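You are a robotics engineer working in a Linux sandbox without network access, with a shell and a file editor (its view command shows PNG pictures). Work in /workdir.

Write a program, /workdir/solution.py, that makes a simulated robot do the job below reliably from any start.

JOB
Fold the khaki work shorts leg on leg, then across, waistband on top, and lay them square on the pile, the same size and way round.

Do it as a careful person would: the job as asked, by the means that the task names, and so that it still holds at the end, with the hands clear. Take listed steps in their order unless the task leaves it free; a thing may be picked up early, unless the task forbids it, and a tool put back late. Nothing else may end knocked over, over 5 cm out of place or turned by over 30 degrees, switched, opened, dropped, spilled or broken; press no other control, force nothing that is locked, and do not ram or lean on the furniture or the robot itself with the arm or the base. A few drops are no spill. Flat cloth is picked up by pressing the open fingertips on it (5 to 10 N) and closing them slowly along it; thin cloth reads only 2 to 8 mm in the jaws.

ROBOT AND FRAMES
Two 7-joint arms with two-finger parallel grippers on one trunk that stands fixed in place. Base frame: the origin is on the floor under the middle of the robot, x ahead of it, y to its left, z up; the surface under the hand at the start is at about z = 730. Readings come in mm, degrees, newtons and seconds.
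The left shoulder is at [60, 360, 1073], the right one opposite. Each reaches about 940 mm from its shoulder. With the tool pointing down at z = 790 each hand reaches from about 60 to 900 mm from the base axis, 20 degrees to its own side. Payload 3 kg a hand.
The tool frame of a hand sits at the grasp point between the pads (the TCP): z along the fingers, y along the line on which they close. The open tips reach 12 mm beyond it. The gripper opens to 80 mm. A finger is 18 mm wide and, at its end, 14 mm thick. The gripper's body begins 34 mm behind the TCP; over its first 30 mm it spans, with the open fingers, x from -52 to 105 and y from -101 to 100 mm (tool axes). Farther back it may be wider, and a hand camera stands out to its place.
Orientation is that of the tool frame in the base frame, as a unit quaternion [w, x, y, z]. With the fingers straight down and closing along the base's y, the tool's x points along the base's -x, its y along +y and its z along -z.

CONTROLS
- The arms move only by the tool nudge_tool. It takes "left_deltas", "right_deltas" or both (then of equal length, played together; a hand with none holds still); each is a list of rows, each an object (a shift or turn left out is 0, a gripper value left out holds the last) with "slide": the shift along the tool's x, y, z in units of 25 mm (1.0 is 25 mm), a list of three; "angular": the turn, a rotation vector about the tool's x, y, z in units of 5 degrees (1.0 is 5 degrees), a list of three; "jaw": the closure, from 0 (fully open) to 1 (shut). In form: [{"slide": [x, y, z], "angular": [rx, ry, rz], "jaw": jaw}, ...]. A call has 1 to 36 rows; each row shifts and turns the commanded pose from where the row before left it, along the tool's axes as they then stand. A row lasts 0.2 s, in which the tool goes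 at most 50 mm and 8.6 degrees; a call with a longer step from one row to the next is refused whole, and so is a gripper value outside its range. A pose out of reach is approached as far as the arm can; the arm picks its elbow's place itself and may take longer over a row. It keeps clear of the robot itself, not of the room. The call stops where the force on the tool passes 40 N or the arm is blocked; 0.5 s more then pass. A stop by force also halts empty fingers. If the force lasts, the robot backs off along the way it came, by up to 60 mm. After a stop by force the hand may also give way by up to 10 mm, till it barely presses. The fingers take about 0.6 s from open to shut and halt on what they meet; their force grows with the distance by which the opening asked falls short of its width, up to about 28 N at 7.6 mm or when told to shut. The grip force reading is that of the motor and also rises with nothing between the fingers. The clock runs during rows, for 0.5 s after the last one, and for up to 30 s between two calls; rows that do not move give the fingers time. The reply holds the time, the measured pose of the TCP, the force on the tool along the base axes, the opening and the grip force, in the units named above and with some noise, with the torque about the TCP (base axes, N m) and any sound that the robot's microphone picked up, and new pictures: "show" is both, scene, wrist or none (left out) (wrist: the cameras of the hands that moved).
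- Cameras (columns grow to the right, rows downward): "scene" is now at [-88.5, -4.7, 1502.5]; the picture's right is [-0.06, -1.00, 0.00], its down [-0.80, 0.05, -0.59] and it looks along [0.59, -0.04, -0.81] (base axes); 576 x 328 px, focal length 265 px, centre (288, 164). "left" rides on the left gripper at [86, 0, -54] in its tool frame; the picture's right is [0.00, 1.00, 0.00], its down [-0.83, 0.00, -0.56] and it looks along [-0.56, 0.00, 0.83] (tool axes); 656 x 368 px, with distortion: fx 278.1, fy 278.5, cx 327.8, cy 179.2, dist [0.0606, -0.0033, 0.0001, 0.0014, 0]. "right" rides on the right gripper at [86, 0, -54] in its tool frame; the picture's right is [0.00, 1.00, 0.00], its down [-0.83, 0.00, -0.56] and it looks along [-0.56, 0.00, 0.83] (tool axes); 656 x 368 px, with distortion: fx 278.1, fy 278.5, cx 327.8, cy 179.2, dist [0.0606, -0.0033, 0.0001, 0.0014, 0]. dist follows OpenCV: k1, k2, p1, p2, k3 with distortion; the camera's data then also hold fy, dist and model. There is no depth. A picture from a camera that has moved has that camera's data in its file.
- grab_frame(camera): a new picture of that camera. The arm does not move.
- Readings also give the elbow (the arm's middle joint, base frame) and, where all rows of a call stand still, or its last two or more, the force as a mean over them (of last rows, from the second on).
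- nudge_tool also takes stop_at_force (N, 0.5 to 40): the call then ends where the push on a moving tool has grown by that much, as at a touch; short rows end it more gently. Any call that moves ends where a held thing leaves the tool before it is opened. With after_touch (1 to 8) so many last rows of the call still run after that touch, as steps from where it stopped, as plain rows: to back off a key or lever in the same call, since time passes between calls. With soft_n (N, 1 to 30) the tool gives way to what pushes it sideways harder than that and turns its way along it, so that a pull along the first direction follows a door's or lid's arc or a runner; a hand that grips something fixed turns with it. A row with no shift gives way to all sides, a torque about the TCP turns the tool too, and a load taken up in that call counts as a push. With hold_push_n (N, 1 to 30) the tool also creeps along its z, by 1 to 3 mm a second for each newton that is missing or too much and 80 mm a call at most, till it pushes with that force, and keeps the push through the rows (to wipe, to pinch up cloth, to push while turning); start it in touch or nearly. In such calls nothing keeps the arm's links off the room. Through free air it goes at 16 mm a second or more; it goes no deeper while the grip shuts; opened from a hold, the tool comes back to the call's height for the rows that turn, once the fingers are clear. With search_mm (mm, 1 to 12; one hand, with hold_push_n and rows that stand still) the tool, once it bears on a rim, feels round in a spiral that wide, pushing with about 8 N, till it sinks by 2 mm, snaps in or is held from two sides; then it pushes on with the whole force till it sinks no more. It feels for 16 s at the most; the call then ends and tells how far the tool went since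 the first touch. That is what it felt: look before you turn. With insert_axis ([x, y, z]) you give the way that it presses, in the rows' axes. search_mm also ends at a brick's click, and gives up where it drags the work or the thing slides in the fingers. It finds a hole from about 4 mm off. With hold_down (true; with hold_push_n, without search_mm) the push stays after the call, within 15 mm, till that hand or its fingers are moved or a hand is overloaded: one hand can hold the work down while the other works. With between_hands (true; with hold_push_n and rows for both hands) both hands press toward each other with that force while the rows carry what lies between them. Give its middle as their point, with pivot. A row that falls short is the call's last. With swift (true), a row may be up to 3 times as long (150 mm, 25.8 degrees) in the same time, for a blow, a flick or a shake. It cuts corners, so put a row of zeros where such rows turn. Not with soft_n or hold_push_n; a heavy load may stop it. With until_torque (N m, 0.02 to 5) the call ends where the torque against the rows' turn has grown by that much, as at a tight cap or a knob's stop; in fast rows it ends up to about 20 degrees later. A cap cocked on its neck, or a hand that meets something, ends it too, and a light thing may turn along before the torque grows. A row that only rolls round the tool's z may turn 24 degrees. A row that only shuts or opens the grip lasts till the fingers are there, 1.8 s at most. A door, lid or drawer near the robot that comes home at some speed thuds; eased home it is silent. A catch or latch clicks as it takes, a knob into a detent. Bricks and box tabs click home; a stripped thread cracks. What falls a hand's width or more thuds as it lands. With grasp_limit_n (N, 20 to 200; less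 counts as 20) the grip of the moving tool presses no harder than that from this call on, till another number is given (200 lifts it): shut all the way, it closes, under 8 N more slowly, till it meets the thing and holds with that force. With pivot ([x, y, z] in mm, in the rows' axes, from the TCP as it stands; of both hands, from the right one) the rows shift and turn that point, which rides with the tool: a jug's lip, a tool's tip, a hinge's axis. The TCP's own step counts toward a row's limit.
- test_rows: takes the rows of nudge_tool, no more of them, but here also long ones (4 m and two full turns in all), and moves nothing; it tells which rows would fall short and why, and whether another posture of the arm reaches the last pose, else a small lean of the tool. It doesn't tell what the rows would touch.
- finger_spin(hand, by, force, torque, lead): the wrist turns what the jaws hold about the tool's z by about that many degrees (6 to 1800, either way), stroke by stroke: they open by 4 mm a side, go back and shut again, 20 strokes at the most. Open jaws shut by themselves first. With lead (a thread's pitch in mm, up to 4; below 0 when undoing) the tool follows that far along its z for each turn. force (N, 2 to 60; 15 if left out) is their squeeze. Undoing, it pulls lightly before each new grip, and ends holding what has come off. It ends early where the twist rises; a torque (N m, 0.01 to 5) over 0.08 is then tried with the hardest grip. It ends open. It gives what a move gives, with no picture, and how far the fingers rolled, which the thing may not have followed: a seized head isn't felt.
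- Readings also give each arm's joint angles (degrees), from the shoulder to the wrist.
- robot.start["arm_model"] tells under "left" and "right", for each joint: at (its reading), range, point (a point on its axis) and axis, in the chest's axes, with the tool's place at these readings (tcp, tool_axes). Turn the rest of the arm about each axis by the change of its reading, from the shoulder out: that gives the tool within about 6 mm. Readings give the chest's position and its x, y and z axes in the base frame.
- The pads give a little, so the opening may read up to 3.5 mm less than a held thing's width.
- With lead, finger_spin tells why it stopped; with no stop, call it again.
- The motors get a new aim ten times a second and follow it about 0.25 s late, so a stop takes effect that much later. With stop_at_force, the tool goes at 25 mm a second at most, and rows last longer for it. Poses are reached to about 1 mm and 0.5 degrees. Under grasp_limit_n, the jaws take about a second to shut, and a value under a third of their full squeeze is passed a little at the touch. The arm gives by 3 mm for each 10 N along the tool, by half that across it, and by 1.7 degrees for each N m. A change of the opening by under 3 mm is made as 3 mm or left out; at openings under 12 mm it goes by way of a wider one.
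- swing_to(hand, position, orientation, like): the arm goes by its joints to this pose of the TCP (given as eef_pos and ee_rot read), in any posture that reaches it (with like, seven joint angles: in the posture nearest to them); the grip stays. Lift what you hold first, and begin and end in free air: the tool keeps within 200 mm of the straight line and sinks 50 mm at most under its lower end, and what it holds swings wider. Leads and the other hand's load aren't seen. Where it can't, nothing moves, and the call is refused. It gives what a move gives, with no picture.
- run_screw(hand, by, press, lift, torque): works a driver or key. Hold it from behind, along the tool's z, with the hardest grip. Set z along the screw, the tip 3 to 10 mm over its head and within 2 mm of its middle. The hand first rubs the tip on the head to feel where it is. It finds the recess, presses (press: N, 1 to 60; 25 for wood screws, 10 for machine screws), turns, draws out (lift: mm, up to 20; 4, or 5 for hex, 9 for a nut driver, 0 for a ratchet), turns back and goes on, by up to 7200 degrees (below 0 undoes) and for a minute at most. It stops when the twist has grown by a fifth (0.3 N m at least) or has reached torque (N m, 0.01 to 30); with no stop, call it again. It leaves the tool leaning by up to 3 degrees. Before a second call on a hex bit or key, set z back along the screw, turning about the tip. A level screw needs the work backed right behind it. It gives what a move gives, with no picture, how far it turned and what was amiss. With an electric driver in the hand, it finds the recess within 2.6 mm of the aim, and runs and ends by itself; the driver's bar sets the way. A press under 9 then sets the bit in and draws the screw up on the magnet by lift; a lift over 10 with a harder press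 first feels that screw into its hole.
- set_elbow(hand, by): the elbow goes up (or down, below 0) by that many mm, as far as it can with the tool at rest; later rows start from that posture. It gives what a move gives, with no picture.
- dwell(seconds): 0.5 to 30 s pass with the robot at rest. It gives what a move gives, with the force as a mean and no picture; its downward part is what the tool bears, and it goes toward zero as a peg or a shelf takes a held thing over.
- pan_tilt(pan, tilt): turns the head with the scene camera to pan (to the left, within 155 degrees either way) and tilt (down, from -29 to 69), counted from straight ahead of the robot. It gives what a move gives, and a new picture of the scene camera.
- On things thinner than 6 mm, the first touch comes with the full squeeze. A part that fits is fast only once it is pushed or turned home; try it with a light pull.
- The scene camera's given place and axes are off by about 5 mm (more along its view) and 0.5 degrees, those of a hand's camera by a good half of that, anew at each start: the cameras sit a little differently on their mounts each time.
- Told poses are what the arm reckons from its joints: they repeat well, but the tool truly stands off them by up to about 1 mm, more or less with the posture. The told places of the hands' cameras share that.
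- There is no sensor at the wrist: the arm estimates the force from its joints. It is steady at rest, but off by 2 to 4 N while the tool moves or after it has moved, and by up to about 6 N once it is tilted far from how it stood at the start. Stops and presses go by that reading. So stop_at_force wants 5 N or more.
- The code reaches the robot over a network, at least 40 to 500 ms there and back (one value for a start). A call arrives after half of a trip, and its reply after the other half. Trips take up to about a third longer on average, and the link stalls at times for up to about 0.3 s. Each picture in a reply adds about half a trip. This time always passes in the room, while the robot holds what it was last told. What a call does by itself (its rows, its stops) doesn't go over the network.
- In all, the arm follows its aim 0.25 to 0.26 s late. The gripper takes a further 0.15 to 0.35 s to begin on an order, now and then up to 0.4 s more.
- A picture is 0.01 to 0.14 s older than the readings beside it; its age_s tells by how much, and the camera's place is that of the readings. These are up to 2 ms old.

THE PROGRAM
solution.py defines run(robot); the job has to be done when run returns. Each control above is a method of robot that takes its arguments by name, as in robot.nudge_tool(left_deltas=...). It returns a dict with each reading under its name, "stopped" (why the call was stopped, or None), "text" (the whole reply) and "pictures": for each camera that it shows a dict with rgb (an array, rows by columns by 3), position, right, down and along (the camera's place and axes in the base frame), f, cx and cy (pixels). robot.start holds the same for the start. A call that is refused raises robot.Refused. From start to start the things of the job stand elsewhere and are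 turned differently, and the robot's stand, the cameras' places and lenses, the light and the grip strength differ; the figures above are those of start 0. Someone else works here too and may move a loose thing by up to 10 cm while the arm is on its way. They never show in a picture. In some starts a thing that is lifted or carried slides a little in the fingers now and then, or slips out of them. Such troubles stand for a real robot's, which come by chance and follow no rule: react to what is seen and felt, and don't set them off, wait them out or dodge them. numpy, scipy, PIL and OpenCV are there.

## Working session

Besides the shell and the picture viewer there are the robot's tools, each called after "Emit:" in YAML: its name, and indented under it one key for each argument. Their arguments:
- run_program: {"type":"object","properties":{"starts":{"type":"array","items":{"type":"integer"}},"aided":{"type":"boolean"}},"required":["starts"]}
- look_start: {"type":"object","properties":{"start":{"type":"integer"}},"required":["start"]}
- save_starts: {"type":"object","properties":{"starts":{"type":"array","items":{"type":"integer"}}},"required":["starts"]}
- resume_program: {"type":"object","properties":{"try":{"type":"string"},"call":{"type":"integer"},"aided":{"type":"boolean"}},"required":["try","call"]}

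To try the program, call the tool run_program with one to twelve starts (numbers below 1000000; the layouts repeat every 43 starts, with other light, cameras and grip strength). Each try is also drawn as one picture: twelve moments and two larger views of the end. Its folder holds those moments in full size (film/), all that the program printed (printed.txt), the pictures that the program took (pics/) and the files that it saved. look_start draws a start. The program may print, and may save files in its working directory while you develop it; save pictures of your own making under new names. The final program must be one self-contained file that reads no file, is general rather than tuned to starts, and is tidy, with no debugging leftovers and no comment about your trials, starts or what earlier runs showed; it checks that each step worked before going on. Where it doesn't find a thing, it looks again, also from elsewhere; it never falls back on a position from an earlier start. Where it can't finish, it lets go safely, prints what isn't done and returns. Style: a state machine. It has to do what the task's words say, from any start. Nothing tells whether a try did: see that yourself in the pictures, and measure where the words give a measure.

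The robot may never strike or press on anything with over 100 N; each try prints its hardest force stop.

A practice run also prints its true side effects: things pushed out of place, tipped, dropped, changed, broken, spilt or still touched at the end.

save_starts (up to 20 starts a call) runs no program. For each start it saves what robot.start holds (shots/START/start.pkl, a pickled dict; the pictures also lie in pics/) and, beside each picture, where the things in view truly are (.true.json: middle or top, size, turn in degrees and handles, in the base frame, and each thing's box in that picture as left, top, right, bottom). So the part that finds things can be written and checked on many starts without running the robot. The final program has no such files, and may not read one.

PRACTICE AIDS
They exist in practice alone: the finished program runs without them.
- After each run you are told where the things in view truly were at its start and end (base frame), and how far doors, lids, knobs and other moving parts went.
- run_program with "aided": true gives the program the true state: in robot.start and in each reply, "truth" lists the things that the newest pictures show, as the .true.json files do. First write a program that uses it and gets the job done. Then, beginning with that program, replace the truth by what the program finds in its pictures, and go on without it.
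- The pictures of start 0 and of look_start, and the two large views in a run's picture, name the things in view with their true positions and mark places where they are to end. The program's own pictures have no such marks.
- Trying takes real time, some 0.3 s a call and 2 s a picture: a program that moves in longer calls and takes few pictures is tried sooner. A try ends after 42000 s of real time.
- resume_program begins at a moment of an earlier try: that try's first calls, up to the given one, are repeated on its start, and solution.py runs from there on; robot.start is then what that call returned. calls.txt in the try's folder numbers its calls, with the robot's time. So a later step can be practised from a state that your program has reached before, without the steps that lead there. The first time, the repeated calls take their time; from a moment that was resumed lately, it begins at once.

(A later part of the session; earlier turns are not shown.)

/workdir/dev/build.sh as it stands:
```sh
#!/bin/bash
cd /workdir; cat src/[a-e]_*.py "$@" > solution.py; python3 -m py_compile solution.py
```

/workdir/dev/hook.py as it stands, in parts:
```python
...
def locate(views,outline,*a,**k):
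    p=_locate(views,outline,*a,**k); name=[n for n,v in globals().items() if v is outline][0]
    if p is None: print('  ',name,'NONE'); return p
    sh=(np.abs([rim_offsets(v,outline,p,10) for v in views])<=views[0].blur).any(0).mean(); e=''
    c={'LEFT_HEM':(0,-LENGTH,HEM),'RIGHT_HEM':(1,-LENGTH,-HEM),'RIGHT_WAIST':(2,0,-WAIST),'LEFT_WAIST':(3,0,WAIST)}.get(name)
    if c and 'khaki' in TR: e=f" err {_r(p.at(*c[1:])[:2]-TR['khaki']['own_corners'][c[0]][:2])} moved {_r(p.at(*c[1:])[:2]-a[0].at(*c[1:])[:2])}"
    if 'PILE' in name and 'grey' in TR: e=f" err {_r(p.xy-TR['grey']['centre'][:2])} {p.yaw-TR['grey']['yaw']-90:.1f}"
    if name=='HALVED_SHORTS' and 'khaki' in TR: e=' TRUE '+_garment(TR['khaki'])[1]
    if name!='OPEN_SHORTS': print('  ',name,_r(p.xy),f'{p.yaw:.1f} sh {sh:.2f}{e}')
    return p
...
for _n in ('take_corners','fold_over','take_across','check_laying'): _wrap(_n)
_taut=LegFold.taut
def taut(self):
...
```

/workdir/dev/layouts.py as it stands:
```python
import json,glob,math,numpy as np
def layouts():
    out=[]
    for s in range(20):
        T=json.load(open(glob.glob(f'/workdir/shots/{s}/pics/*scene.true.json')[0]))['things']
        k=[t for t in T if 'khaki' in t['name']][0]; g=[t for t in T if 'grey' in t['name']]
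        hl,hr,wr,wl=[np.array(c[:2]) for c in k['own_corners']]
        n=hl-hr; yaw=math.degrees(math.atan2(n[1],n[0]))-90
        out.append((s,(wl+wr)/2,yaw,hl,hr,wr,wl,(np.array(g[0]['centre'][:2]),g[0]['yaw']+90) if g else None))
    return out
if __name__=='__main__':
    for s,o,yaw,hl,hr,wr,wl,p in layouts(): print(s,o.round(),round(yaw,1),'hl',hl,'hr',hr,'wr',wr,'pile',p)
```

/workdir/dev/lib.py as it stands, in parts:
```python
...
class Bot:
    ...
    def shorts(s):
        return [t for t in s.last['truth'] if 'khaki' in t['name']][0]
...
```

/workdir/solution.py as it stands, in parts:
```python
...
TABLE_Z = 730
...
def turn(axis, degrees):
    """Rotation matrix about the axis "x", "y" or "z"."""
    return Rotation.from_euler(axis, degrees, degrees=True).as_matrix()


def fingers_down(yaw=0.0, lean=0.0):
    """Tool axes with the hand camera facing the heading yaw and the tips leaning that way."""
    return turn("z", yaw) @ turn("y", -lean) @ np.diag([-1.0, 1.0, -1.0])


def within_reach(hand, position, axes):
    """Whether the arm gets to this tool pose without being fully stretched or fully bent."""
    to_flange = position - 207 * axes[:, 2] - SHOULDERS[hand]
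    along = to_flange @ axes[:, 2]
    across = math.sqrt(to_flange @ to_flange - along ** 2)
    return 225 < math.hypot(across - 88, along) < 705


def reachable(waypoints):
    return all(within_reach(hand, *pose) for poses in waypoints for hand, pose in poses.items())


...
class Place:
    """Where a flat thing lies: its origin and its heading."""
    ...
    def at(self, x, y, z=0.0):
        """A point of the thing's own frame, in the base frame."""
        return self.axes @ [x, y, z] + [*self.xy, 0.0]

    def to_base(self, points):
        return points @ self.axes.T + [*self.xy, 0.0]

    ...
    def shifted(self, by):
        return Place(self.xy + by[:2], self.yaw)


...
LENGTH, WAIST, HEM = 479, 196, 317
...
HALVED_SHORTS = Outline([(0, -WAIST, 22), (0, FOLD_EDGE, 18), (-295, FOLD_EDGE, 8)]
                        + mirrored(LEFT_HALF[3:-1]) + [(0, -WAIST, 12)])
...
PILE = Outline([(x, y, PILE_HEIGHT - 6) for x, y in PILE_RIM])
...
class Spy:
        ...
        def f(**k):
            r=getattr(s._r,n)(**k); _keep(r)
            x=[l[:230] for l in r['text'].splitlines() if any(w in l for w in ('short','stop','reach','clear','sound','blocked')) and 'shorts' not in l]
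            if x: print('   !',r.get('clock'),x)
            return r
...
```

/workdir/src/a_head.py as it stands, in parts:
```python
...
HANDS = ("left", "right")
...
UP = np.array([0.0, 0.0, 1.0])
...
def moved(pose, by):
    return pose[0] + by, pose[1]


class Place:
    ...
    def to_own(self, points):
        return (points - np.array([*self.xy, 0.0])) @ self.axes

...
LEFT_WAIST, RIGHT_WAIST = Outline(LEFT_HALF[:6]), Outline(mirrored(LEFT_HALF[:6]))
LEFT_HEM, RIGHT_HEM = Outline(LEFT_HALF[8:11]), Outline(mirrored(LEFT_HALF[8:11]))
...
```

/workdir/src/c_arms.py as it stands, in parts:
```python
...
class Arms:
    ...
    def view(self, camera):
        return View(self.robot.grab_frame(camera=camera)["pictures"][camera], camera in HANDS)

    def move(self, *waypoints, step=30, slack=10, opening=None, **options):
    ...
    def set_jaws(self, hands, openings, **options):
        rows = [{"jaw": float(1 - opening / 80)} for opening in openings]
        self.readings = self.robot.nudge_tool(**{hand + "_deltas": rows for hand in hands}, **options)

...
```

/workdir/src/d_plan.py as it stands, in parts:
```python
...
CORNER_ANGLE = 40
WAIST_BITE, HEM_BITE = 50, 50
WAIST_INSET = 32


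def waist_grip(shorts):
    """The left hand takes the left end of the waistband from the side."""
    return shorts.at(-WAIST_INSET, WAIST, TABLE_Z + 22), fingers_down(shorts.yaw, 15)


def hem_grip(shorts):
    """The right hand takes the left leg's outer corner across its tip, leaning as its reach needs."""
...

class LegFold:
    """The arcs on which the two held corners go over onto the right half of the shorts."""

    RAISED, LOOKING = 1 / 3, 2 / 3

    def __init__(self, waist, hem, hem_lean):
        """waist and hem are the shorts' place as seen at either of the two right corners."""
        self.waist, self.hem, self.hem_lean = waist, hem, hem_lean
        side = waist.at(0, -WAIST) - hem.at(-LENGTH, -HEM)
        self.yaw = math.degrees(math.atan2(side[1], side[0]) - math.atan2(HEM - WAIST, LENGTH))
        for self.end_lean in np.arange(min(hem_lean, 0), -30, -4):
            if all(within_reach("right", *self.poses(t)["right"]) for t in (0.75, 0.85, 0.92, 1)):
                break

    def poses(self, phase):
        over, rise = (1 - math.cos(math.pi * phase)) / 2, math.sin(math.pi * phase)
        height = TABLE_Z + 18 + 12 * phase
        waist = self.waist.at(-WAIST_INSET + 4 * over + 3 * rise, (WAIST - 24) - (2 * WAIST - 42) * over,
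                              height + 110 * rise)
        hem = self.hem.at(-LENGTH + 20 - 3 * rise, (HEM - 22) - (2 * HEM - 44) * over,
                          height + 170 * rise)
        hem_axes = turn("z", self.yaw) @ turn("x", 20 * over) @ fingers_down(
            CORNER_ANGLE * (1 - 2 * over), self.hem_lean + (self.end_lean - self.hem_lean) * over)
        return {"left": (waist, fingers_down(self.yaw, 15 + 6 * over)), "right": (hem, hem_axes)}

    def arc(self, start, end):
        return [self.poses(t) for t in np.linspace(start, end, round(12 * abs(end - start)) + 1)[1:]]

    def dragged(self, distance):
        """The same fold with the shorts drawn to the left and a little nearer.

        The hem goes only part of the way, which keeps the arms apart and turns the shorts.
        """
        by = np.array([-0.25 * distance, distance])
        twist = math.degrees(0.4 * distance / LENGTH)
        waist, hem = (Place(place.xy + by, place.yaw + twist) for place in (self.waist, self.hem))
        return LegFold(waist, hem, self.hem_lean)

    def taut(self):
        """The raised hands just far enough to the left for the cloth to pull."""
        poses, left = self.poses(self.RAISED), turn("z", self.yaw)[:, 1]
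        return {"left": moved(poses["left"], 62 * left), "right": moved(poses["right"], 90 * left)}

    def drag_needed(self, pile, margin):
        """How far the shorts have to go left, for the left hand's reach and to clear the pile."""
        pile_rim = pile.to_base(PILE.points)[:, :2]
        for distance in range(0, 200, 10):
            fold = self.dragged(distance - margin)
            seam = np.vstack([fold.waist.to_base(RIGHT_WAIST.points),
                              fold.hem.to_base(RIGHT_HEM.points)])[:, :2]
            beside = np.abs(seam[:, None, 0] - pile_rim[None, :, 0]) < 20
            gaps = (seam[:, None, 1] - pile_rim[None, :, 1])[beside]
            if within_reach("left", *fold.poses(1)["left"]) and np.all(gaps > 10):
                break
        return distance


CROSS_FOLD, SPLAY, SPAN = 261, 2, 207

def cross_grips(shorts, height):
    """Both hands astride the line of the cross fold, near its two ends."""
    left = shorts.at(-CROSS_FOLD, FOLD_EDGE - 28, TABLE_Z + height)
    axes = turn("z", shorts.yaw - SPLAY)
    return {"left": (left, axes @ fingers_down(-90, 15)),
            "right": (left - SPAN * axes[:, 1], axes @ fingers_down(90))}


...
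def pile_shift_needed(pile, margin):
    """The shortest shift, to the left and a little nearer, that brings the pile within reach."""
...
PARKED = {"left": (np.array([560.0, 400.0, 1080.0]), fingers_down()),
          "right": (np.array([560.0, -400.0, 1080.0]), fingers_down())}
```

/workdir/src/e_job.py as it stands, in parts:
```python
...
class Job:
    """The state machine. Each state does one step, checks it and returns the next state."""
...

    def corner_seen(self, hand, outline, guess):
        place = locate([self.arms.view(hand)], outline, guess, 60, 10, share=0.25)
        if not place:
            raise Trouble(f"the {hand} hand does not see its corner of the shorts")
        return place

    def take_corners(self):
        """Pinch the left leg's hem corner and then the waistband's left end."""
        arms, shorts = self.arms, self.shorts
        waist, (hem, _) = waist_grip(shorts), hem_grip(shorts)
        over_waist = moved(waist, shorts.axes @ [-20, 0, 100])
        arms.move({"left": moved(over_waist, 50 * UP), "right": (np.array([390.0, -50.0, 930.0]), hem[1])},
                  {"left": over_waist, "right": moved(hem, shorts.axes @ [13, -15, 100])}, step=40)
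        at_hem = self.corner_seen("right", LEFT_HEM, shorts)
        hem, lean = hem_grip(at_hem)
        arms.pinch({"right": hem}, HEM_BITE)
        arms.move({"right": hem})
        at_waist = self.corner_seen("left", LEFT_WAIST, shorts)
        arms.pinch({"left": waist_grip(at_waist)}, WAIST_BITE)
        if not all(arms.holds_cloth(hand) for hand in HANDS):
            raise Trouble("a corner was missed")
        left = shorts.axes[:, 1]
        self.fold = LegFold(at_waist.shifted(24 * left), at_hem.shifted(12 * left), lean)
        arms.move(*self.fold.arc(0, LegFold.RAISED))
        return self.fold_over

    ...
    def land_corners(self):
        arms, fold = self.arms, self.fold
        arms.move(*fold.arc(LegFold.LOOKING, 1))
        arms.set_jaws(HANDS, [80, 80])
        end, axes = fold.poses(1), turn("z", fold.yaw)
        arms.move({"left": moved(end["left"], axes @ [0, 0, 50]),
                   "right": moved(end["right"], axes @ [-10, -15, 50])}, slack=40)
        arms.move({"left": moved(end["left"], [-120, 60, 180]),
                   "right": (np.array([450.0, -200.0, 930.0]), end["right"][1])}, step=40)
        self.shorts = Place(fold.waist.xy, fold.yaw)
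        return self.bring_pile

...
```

View /workdir/runs/017_start13/film.png

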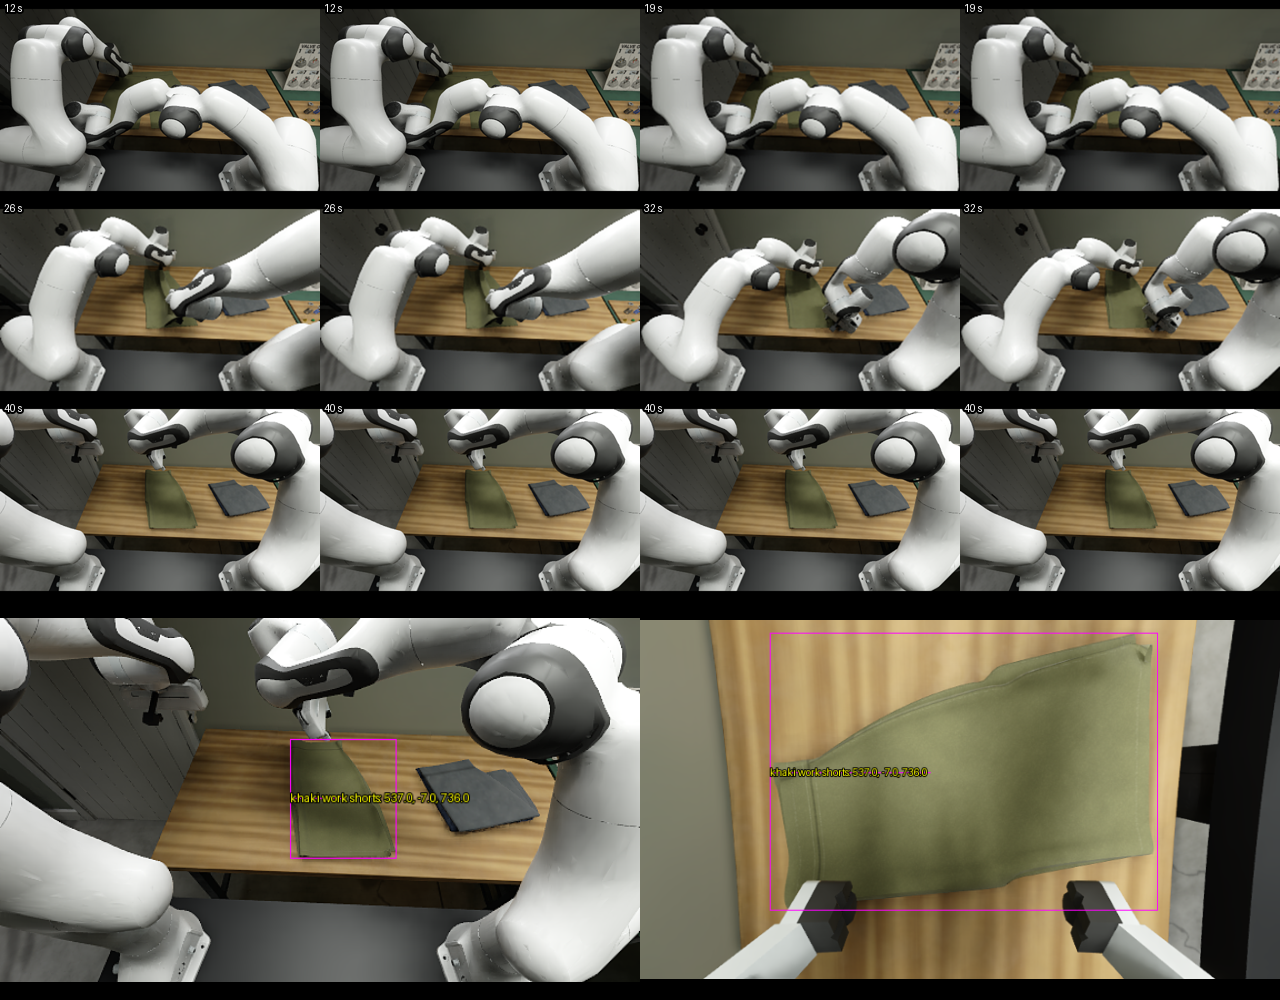

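```bash
cd /workdir; cp -r src src_old1; python3 - <<'EOF'
import re
p='src/d_plan.py'; s=open(p).read()
a=s.index('class LegFold:'); b=s.index('CROSS_FOLD, SPLAY')
new='''class LegFold:
    """The arcs on which the two held corners go over onto the right half of the shorts."""

    def __init__(self, waist, hem, hem_lean):
        """waist and hem are the shorts' place as judged at either of the two right corners."""
        self.waist, self.hem, self.hem_lean = waist, hem, hem_lean
        side = waist.at(0, -WAIST) - hem.at(-LENGTH, -HEM)
        self.yaw = math.degrees(math.atan2(side[1], side[0]) - math.atan2(HEM - WAIST, LENGTH))
        for self.end_lean in np.arange(min(hem_lean, 0), -30, -4):
            if all(within_reach("right", *self._hem_pose(t)) for t in (0.75, 0.85, 0.92, 1)):
                break
        for self.end_roll in range(0, 21, 4):
            if all(within_reach("left", *self._waist_pose(t)) for t in (0.85, 0.92, 1)):
                break

    @staticmethod
    def _progress(phase):
        """How far over and how far up the corners are, and the height of the arcs' base line."""
        return ((1 - math.cos(math.pi * phase)) / 2, math.sin(math.pi * phase),
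                TABLE_Z + 18 + 12 * phase)

    def _waist_pose(self, phase):
        over, rise, height = self._progress(phase)
        position = self.waist.at(-WAIST_INSET + 4 * over + 3 * rise,
                                 (WAIST - 24) - (2 * WAIST - 42) * over, height + 110 * rise)
        return position, (turn("z", self.yaw) @ turn("x", -self.end_roll * over)
                          @ fingers_down(0, 15 + 6 * over))

    def _hem_pose(self, phase):
        over, rise, height = self._progress(phase)
        position = self.hem.at(-LENGTH + 8 + 4 * over - 3 * rise,
                               (HEM - 22) - (2 * HEM - 47) * over, height + 170 * rise)
        return position, turn("z", self.yaw) @ turn("x", 20 * over) @ fingers_down(
            CORNER_ANGLE * (1 - 2 * over), self.hem_lean + (self.end_lean - self.hem_lean) * over)

    def poses(self, phase):
        return {"left": self._waist_pose(phase), "right": self._hem_pose(phase)}

    def arc(self, start, end):
        return [self.poses(t) for t in np.linspace(start, end, round(12 * abs(end - start)) + 1)[1:]]


def drag_needed(shorts):
    """The shift of the open shorts that brings their right waist corner within the left hand's reach.

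    They go to the left as far as the right hand can follow, and only then toward the table's edge.
    """
    shift = np.zeros(3)
    while shift[0] > -30:
        landing = shorts.shifted(shift + [10, 0, 0])
        if LegFold(landing, landing, 0).end_roll == 0:
            break
        further = shift + [0, 5, 0]
        can_follow = within_reach("right", *hem_grip(shorts.shifted(further))[0])
        shift = further if can_follow else shift + [-5, 0, 0]
    return shift


'''
open(p,'w').write(s[:a]+new+s[b:])
EOF
dev/build.sh; cat > dev/plan.py <<'EOF'
import sys; sys.path[:0]=['/workdir','/workdir/dev']
from solution import *
from layouts import layouts
for s,o,yaw,hl,hr,wr,wl,p in layouts():
    S=Place(o,yaw); d=drag_needed(S); S2=S.shifted(d+[0,20,0]); f=LegFold(S2,S2,hem_grip(S.shifted(d))[1])
    line=f'{s:2d} neck {o.round()} drag {d[:2]} hem {hem_grip(S.shifted(d))[0][0].round()} lean {hem_grip(S)[1]}->{hem_grip(S.shifted(d))[1]} roll {f.end_roll} endlean {f.end_lean}'
    if p:
        P=Place(*p); sh=pile_shift_needed(P,10); P=P.shifted(sh)
        a=S2.to_base(HALVED_SHORTS.points)[:,:2]; b=P.to_base(PILE.points)[:,:2]
        line+=f' pile shift {np.linalg.norm(sh):.0f} gap {np.linalg.norm(a[:,None]-b[None],axis=2).min():.0f} cross ok {reachable([cross_grips(S2,30),cross_grips(S2,320)])}'
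    print(line)
EOF
python3 dev/plan.py
```

```text
 0 neck [774. -19.] drag [  0. 115.] hem [288. 379. 750.] lean -6->0 roll 0 endlean -12 pile shift 0 gap 157 cross ok True
 1 neck [776. 110.] drag [ 0. 20.] hem [268. 371. 750.] lean -6->-6 roll 0 endlean -6 pile shift 0 gap 179 cross ok True
 2 neck [774.  31.] drag [ 0. 65.] hem [288. 379. 750.] lean -6->0 roll 0 endlean -12 pile shift 20 gap 156 cross ok True
 3 neck [774. -69.] drag [  0. 165.] hem [288. 379. 750.] lean -6->0 roll 0 endlean -12 pile shift 120 gap 186 cross ok True
 4 neck [774. -19.] drag [  0. 115.] hem [288. 379. 750.] lean -6->0 roll 0 endlean -12 pile shift 0 gap 181 cross ok True
 5 neck [858.  96.] drag [-30.  50.] hem [339. 425. 750.] lean 6->21 roll 4 endlean 0 pile shift 0 gap 191 cross ok True
 6 neck [824. -19.] drag [-20. 165.] hem [318. 429. 750.] lean -6->21 roll 0 endlean 0
 7 neck [774.  31.] drag [ 0. 65.] hem [288. 379. 750.] lean -6->0 roll 0 endlean -12 pile shift 0 gap 162 cross ok True
 8 neck [774.  81.] drag [ 0. 15.] hem [288. 379. 750.] lean -6->0 roll 0 endlean -12 pile shift 30 gap 92 cross ok True
 9 neck [764. 128.] drag [0. 0.] hem [290. 431. 750.] lean 17->17 roll 0 endlean -8
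10 neck [818.  78.] drag [-15.  65.] hem [319. 431. 750.] lean 0->21 roll 0 endlean 0 pile shift 30 gap 207 cross ok True
11 neck [824.  81.] drag [-20.  65.] hem [318. 429. 750.] lean 0->21 roll 0 endlean 0 pile shift 0 gap 204 cross ok True
12 neck [774.  31.] drag [ 0. 65.] hem [288. 379. 750.] lean -6->0 roll 0 endlean -12 pile shift 0 gap 153 cross ok True
13 neck [769. 136.] drag [0. 0.] hem [275. 406. 750.] lean 6->6 roll 0 endlean 0 pile shift 0 gap 186 cross ok True
14 neck [816.  74.] drag [-10.  75.] hem [319. 431. 750.] lean -6->21 roll 0 endlean 0 pile shift 0 gap 173 cross ok True
15 neck [774. -69.] drag [  0. 165.] hem [288. 379. 750.] lean -6->0 roll 0 endlean -12 pile shift 50 gap 188 cross ok True
16 neck [824. 131.] drag [-20.  15.] hem [318. 429. 750.] lean 17->21 roll 0 endlean 0 pile shift 0 gap 111 cross ok True
17 neck [774.  31.] drag [ 0. 65.] hem [288. 379. 750.] lean -6->0 roll 0 endlean -12 pile shift 115 gap 88 cross ok True
18 neck [774.  31.] drag [ 0. 65.] hem [288. 379. 750.] lean -6->0 roll 0 endlean -12 pile shift 30 gap 156 cross ok True
19 neck [774.  31.] drag [ 0. 65.] hem [288. 379. 750.] lean -6->0 roll 0 endlean -12 pile shift 0 gap 184 cross ok True
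```

```bash
cd /workdir; python3 - <<'EOF'
p='src/d_plan.py'; s=open(p).read()
s=s.replace("def drag_needed(shorts):\n","def drag_needed(at_waist, at_hem):\n")
s=s.replace("landing = shorts.shifted(shift + [10, 0, 0])","landing = at_waist.shifted(shift + [10, WAIST_GATHER, 0])")
s=s.replace("hem_grip(shorts.shifted(further))","hem_grip(at_hem.shifted(further))")
s=s.replace("WAIST_INSET = 32\n","WAIST_INSET = 32\nWAIST_GATHER, HEM_GATHER = 24, 12\n")
open(p,'w').write(s)
p='src/e_job.py'; s=open(p).read()
a=s.index("        left = shorts.axes[:, 1]\n"); b=s.index("        arms.set_jaws(HANDS, [80, 80])")
s=s[:a]+'''        self.at_waist, self.at_hem = at_waist, at_hem
        return self.draw_shorts

    def draw_shorts(self):
        """Slide the shorts by the held corners till the left hand can reach across them."""
        shift = drag_needed(self.at_waist, self.at_hem)
        at_waist, at_hem = self.at_waist.shifted(shift), self.at_hem.shifted(shift)
        hem, lean = hem_grip(at_hem)
        if shift.any():
            self.arms.move({"left": moved(waist_grip(at_waist), 6 * UP), "right": moved(hem, 8 * UP)},
                           step=12, slack=25)
        left = self.shorts.axes[:, 1]
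        self.fold = LegFold(at_waist.shifted(WAIST_GATHER * left), at_hem.shifted(HEM_GATHER * left), lean)
        return self.fold_over

    def fold_over(self):
        """Carry the corners over and look for their mates on the way."""
        arms, fold = self.arms, self.fold
        arms.move(*fold.arc(0, 1 / 2))
        waist = self.corner_seen("left", RIGHT_WAIST, fold.waist, 30)
        arms.move(*fold.arc(1 / 2, 2 / 3))
        hem = self.corner_seen("right", RIGHT_HEM, fold.hem)
        self.fold = LegFold(waist, hem, fold.hem_lean)
        return self.land_corners

    def land_corners(self):
        arms, fold = self.arms, self.fold
        arms.move(*fold.arc(2 / 3, 1))
'''+s[b:]
s=s.replace("def corner_seen(self, hand, outline, guess):","def corner_seen(self, hand, outline, guess, spread=60):").replace("outline, guess, 60, 10, share=0.25","outline, guess, spread, 10, share=0.25")
open(p,'w').write(s)
p='dev/hook.py'; s=open(p).read()
s=s[:s.index('_taut=LegFold.taut')]
s+='''_drag=drag_needed
def drag_needed(*a):
    d=_drag(*a); print('   drag',d[:2]); return d
'''
open(p,'w').write(s)
EOF
cat > dev/fold_only.py <<'EOF'
def bring_pile(self):
    arms, shorts = self.arms, self.shorts
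    arms.move({"left": (shorts.at(-CROSS_FOLD, 0, 1050), fingers_down(shorts.yaw - 90)),
               "right": (shorts.at(-CROSS_FOLD, -270, 1050), fingers_down(shorts.yaw + 90))}, step=40)
    locate([arms.view(hand) for hand in HANDS], HALVED_SHORTS, shorts, 110, 15, share=0.6)
    print('   fold: roll',self.fold.end_roll,'lean',self.fold.hem_lean,self.fold.end_lean)
    arms.move({**PARKED,"right":(shorts.at(-240,-150,1090)-fingers_down(shorts.yaw+90,-25)@[86,0,-54],fingers_down(shorts.yaw+90,-25))},step=40); arms.view('right')
Job.bring_pile=bring_pile
EOF
dev/build.sh dev/hook.py dev/fold_only.py
```

```text
(no output)
```

Emit:
run_program:
  starts: [3,5,6,2,9,16]
  aided: true

```text
start 3: the program ran to its end; ended at 65 s after 30 calls; force stops 0; side effects: none; picture: runs/027_start3/film.png
truly, at the start (base frame, mm): khaki work shorts middle [533.0, -80.0, 733.0], its own corners (two of the hem, then the upper outer ends) [[279.0, 224.0, 737.0], [312.0, -409.0, 736.0], [785.0, -265.0, 737.0], [763.0, 127.0, 741.0]], the middle of its top edge [775.0, -67.0, 732.0], 100% lying open; folded grey shorts middle [584.0, -673.0, 754.0], turned -93.0 degrees; folded blue shorts middle [575.0, -669.0, 738.0], turned -96.0 degrees
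truly, at the end (base frame, mm): khaki work shorts middle [549.0, -94.0, 736.0], its own corners (two of the hem, then the upper outer ends) [[343.0, -283.0, 747.0], [340.0, -299.0, 734.0], [793.0, -117.0, 734.0], [789.0, -113.0, 755.0]], the middle of its top edge [771.0, 69.0, 740.0], 50% lying open
   PILE (577, -643) -3.5 sh 0.94 err (-7, 30) -0.5
   LEFT_HEM (774, -64) 3.1 sh 1.00 err (0, 3) moved (1, -11)
   LEFT_WAIST (759, -58) 2.7 sh 0.79 err (1, -3) moved (-13, -4)
take_corners 37.7 w 7.9 2.9
   drag [  0. 110.]
   RIGHT_WAIST (770, 81) 5.6 sh 0.45 err (-4, 3) moved (22, 6)
   RIGHT_HEM (766, 88) 8.8 sh 0.89 err (1, -1) moved (29, -14)
fold_over 46.6 w 3.1 2.9
   HALVED_SHORTS (765, 75) 7.5 sh 0.88 TRUE yaw 7.7 at (767, 77) wl-wr (-3, 5, 21) hl-hr (5, 15, 13) neck (3, -9, 740) top 763
   fold: roll 4 lean -6 -6

start 5: the program ran to its end; ended at 51 s after 30 calls; force stops 0; side effects: none; picture: runs/027_start5/film.png
truly, at the start (base frame, mm): khaki work shorts middle [617.0, 83.0, 733.0], its own corners (two of the hem, then the upper outer ends) [[361.0, 385.0, 736.0], [399.0, -248.0, 736.0], [870.0, -100.0, 737.0], [846.0, 292.0, 741.0]], the middle of its top edge [859.0, 98.0, 732.0], 100% lying open; folded grey shorts middle [561.0, -528.0, 754.0], turned -96.0 degrees; folded blue shorts middle [555.0, -521.0, 738.0], turned -99.0 degrees
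truly, at the end (base frame, mm): khaki work shorts middle [616.0, -3.0, 736.0], its own corners (two of the hem, then the upper outer ends) [[412.0, -197.0, 748.0], [415.0, -208.0, 732.0], [858.0, -22.0, 735.0], [857.0, -22.0, 752.0]], the middle of its top edge [835.0, 163.0, 747.0], 50% lying open
   PILE (550, -518) -6.3 sh 0.98 err (-11, 10) -0.3
   LEFT_HEM (860, 94) 3.1 sh 0.95 err (4, 0) moved (6, -1)
   LEFT_WAIST (841, 107) 3.3 sh 0.77 err (-3, -1) moved (-14, 12)
take_corners 27.8 w 6.4 3.1
   drag [-20.  45.]
   RIGHT_WAIST (829, 182) 6.1 sh 0.55 err (-8, 8) moved (19, 6)
   RIGHT_HEM (826, 187) 11.1 sh 0.98 err (2, -8) moved (38, -25)
fold_over 34.8 w 5.7 2.9
   HALVED_SHORTS (833, 173) 8.2 sh 1.00 TRUE yaw 8.6 at (829, 172) wl-wr (-1, 0, 17) hl-hr (-1, 11, 16) neck (5, -10, 747) top 758
   fold: roll 8 lean 21 0

start 6: the program ran to its end; ended at 56 s after 30 calls; force stops 0; side effects: none; picture: runs/027_start6/film.png
truly, at the start (base frame, mm): khaki work shorts middle [583.0, -30.0, 733.0], its own corners (two of the hem, then the upper outer ends) [[329.0, 274.0, 737.0], [362.0, -359.0, 736.0], [835.0, -215.0, 737.0], [813.0, 177.0, 741.0]], the middle of its top edge [825.0, -17.0, 732.0], 100% lying open
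truly, at the end (base frame, mm): khaki work shorts middle [600.0, -27.0, 736.0], its own corners (two of the hem, then the upper outer ends) [[395.0, -221.0, 745.0], [390.0, -229.0, 733.0], [843.0, -46.0, 735.0], [840.0, -41.0, 759.0]], the middle of its top edge [820.0, 139.0, 743.0], 50% lying open
   PILE (594, -613) 5.8 sh 0.98 err (-1, 12) -0.2
   LEFT_HEM (826, -16) 3.1 sh 1.00 err (2, 1) moved (-4, -1)
   LEFT_WAIST (809, -5) 2.8 sh 0.76 err (0, 0) moved (-20, 11)
take_corners 29.7 w 5.2 2.6
   drag [  0. 130.]
   RIGHT_WAIST (818, 155) 5.7 sh 0.53 err (-5, 6) moved (20, 7)
   RIGHT_HEM (810, 159) 9.8 sh 0.98 err (1, -6) moved (28, -19)
fold_over 38.4 w 4.4 2.6
   HALVED_SHORTS (818, 148) 7.8 sh 0.98 TRUE yaw 7.8 at (816, 148) wl-wr (-2, 5, 24) hl-hr (6, 7, 12) neck (2, -10, 743) top 760
   fold: roll 8 lean 12 0

start 2: the program ran to its end; ended at 64 s after 30 calls; force stops 0; side effects: none; picture: runs/027_start2/film.png
truly, at the start (base frame, mm): khaki work shorts middle [533.0, 20.0, 733.0], its own corners (two of the hem, then the upper outer ends) [[279.0, 324.0, 737.0], [312.0, -309.0, 736.0], [785.0, -165.0, 737.0], [763.0, 227.0, 741.0]], the middle of its top edge [775.0, 33.0, 732.0], 100% lying open; folded grey shorts middle [580.0, -552.0, 754.0], turned -99.0 degrees; folded blue shorts middle [576.0, -544.0, 738.0], turned -102.0 degrees
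truly, at the end (base frame, mm): khaki work shorts middle [541.0, -89.0, 736.0], its own corners (two of the hem, then the upper outer ends) [[331.0, -264.0, 746.0], [326.0, -294.0, 735.0], [785.0, -118.0, 735.0], [781.0, -111.0, 753.0]], the middle of its top edge [765.0, 71.0, 737.0], 51% lying open
   PILE (585, -563) -9.1 sh 1.00 err (5, -11) -0.1
   LEFT_HEM (772, 36) 2.8 sh 1.00 err (-1, 5) moved (-13, 10)
   LEFT_WAIST (758, 41) 2.8 sh 0.75 err (1, -5) moved (-27, 15)
take_corners 36.3 w 3.1 3.1
   drag [ 0. 10.]
   RIGHT_WAIST (763, 82) 5.0 sh 0.41 err (-5, 4) moved (13, 8)
   RIGHT_HEM (763, 89) 7.7 sh 0.93 err (4, 5) moved (21, -7)
fold_over 44.2 w 3.1 2.8
   HALVED_SHORTS (756, 76) 6.7 sh 0.85 TRUE yaw 6.8 at (762, 77) wl-wr (-3, 7, 18) hl-hr (9, 29, 11) neck (3, -6, 737) top 760
   fold: roll 0 lean -6 -10

start 9: the program ran to its end; ended at 53 s after 29 calls; force stops 0; side effects: none; picture: runs/027_start9/film.png
truly, at the start (base frame, mm): khaki work shorts middle [523.0, 127.0, 733.0], its own corners (two of the hem, then the upper outer ends) [[282.0, 442.0, 737.0], [289.0, -192.0, 737.0], [767.0, -68.0, 737.0], [762.0, 324.0, 741.0]], the middle of its top edge [765.0, 130.0, 732.0], 100% lying open
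truly, at the end (base frame, mm): khaki work shorts middle [519.0, 2.0, 736.0], its own corners (two of the hem, then the upper outer ends) [[298.0, -168.0, 750.0], [293.0, -182.0, 733.0], [764.0, -38.0, 735.0], [751.0, -35.0, 755.0]], the middle of its top edge [752.0, 147.0, 749.0], 50% lying open
   PILE (554, -483) 19.6 sh 1.00 err (-9, 10) -0.4
   LEFT_HEM (760, 124) 0.1 sh 0.74 err (-1, -2) moved (-3, -8)
   LEFT_WAIST (747, 142) 0.4 sh 0.76 err (-2, 0) moved (-17, 8)
take_corners 30.4 w 6.2 2.9
   drag [0. 0.]
   RIGHT_WAIST (754, 172) 1.7 sh 0.49 err (-6, 13) moved (12, 7)
   RIGHT_HEM (753, 158) 3.2 sh 1.00 err (-3, -3) moved (11, -3)
fold_over 36.0 w 5.8 3.0
   HALVED_SHORTS (749, 154) 2.6 sh 0.98 TRUE yaw 2.8 at (754, 158) wl-wr (-13, 4, 20) hl-hr (6, 14, 17) neck (-3, -11, 749) top 759
   fold: roll 0 lean 17 -8

start 16: the program ran to its end; ended at 43 s after 18 calls; force stops 0; side effects: work shorts is still touched; picture: runs/027_start16/film.png
truly, at the start (base frame, mm): khaki work shorts middle [583.0, 120.0, 733.0], its own corners (two of the hem, then the upper outer ends) [[329.0, 424.0, 737.0], [362.0, -209.0, 736.0], [835.0, -65.0, 737.0], [813.0, 327.0, 741.0]], the middle of its top edge [825.0, 133.0, 732.0], 100% lying open; folded grey shorts middle [548.0, -415.0, 754.0], turned -73.0 degrees; folded blue shorts middle [539.0, -407.0, 738.0], turned -76.0 degrees
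truly, at the end (base frame, mm): khaki work shorts middle [581.0, 84.0, 763.0], its own corners (two of the hem, then the upper outer ends) [[345.0, 128.0, 912.0], [369.0, -194.0, 735.0], [835.0, -32.0, 735.0], [806.0, 172.0, 858.0]], the middle of its top edge [820.0, 156.0, 732.0], 67% lying open
   PILE (545, -414) 16.5 sh 0.99 err (-3, 1) -0.5
   LEFT_HEM (821, 130) 2.1 sh 0.79 err (2, 5) moved (-4, 8)
   LEFT_WAIST (809, 146) 2.7 sh 0.76 err (1, 1) moved (-19, 18)
take_corners 38.9 w 7.6 2.9
   drag [0. 0.]
   RIGHT_WAIST NONE
EXC Trouble('the left hand does not see its corner of the shorts') [('g', 652), ('fold_over', 495), ('corner_seen', 458)]
```

```bash
cd /workdir; cat dev/mont.py; python3 dev/mont.py 2 1.0 $(for s in 3 5 6 2 9; do ls runs/027_start$s/pics/*_right.png | tail -1; done) $(ls runs/027_start16/pics/*_left.png | tail -1)
```

```text
import sys,cv2,numpy as np,os
# mont.py cols scale files...
cols=int(sys.argv[1]);sc=float(sys.argv[2]);fs=sys.argv[3:]
ims=[]
for f in fs:
    im=cv2.imread(f); im=cv2.resize(im,None,fx=sc,fy=sc,interpolation=cv2.INTER_CUBIC if sc>1 else cv2.INTER_AREA)
    cv2.putText(im,os.path.basename(f)[:-4],(3,14),0,0.5,(0,255,255),1); ims.append(im)
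H=max(i.shape[0] for i in ims);W=max(i.shape[1] for i in ims)
rows=-(-len(ims)//cols);out=np.zeros((rows*H,cols*W,3),np.uint8)
for k,i in enumerate(ims): out[k//cols*H:k//cols*H+i.shape[0],k%cols*W:k%cols*W+i.shape[1]]=i
cv2.imwrite('/workdir/m0.png',out)
```

View /workdir/m0.png

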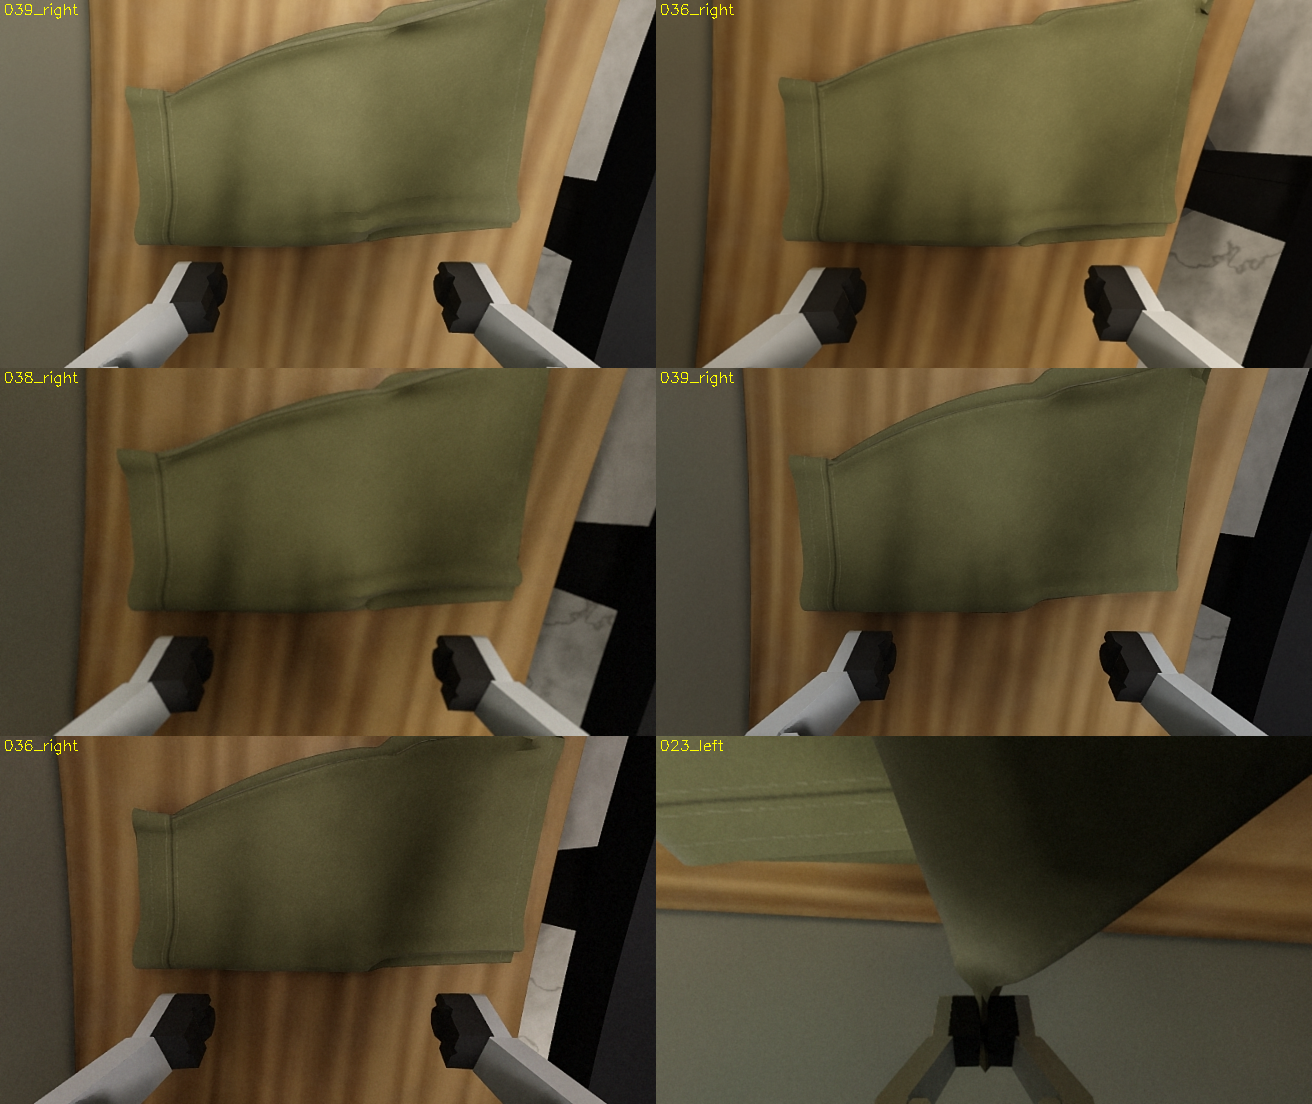

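```bash
cd /workdir; python3 - <<'EOF'
p='src/d_plan.py'; s=open(p).read()
s=s.replace("""    def arc(self, start, end):
        return [self.poses(t) for t in np.linspace(start, end, round(12 * abs(end - start)) + 1)[1:]]
""","""    def arc(self, start, end):
        return [self.poses(t) for t in np.linspace(start, end, round(12 * abs(end - start)) + 1)[1:]]

    def corrected(self, hem):
        \"\"\"The same fold for the right hem corner as it is seen.

        The right waist corner is hidden. It lies a waistband's width from where the left hand
        started, and a side seam's length from the hem corner.
        \"\"\"
        x, y, _ = self.waist.to_own(hem.at(-LENGTH, -HEM))
        ahead = x + math.sqrt(SIDE_SEAM ** 2 - (y + WAIST) ** 2)
        return LegFold(Place(self.waist.at(ahead, 0), self.waist.yaw), hem, self.hem_lean)
""")
s=s.replace("WAIST_GATHER, HEM_GATHER = 24, 12","WAIST_GATHER, HEM_GATHER = 24, 12\nSIDE_SEAM = 492")
s=s.replace("shift + [10, WAIST_GATHER, 0]","shift + [25, WAIST_GATHER, 0]")
s=s.replace("-LENGTH + 8 + 4 * over - 3 * rise,\n                               (HEM - 22) - (2 * HEM - 47) * over","-LENGTH + 8 + 2 * over - 3 * rise,\n                               (HEM - 22) - (2 * HEM - 41) * over")
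s=s.replace("while shift[0] > -30:","while shift[0] > -25:")
open(p,'w').write(s)
p='src/e_job.py'; s=open(p).read()
a=s.index("        arms.move(*fold.arc(0, 1 / 2))"); b=s.index("        return self.land_corners")
s=s[:a]+'''        arms.move(*fold.arc(0, 2 / 3))
        self.fold = fold.corrected(self.corner_seen("right", RIGHT_HEM, fold.hem))
'''+s[b:]
open(p,'w').write(s)
p='dev/hook.py'; s=open(p).read()
s=s.replace("if name!='OPEN_SHORTS': print(","if name!='OPEN_SHORTS' and not (name in('LEFT_HEM','LEFT_WAIST','PILE') and e and np.abs(eval(e.split('err ')[1].split(')')[0]+')')).max()<(8 if views[0].blur<10 else 35)): print(")
open(p,'w').write(s)
EOF
dev/build.sh dev/hook.py
```

```text
(no output)
```

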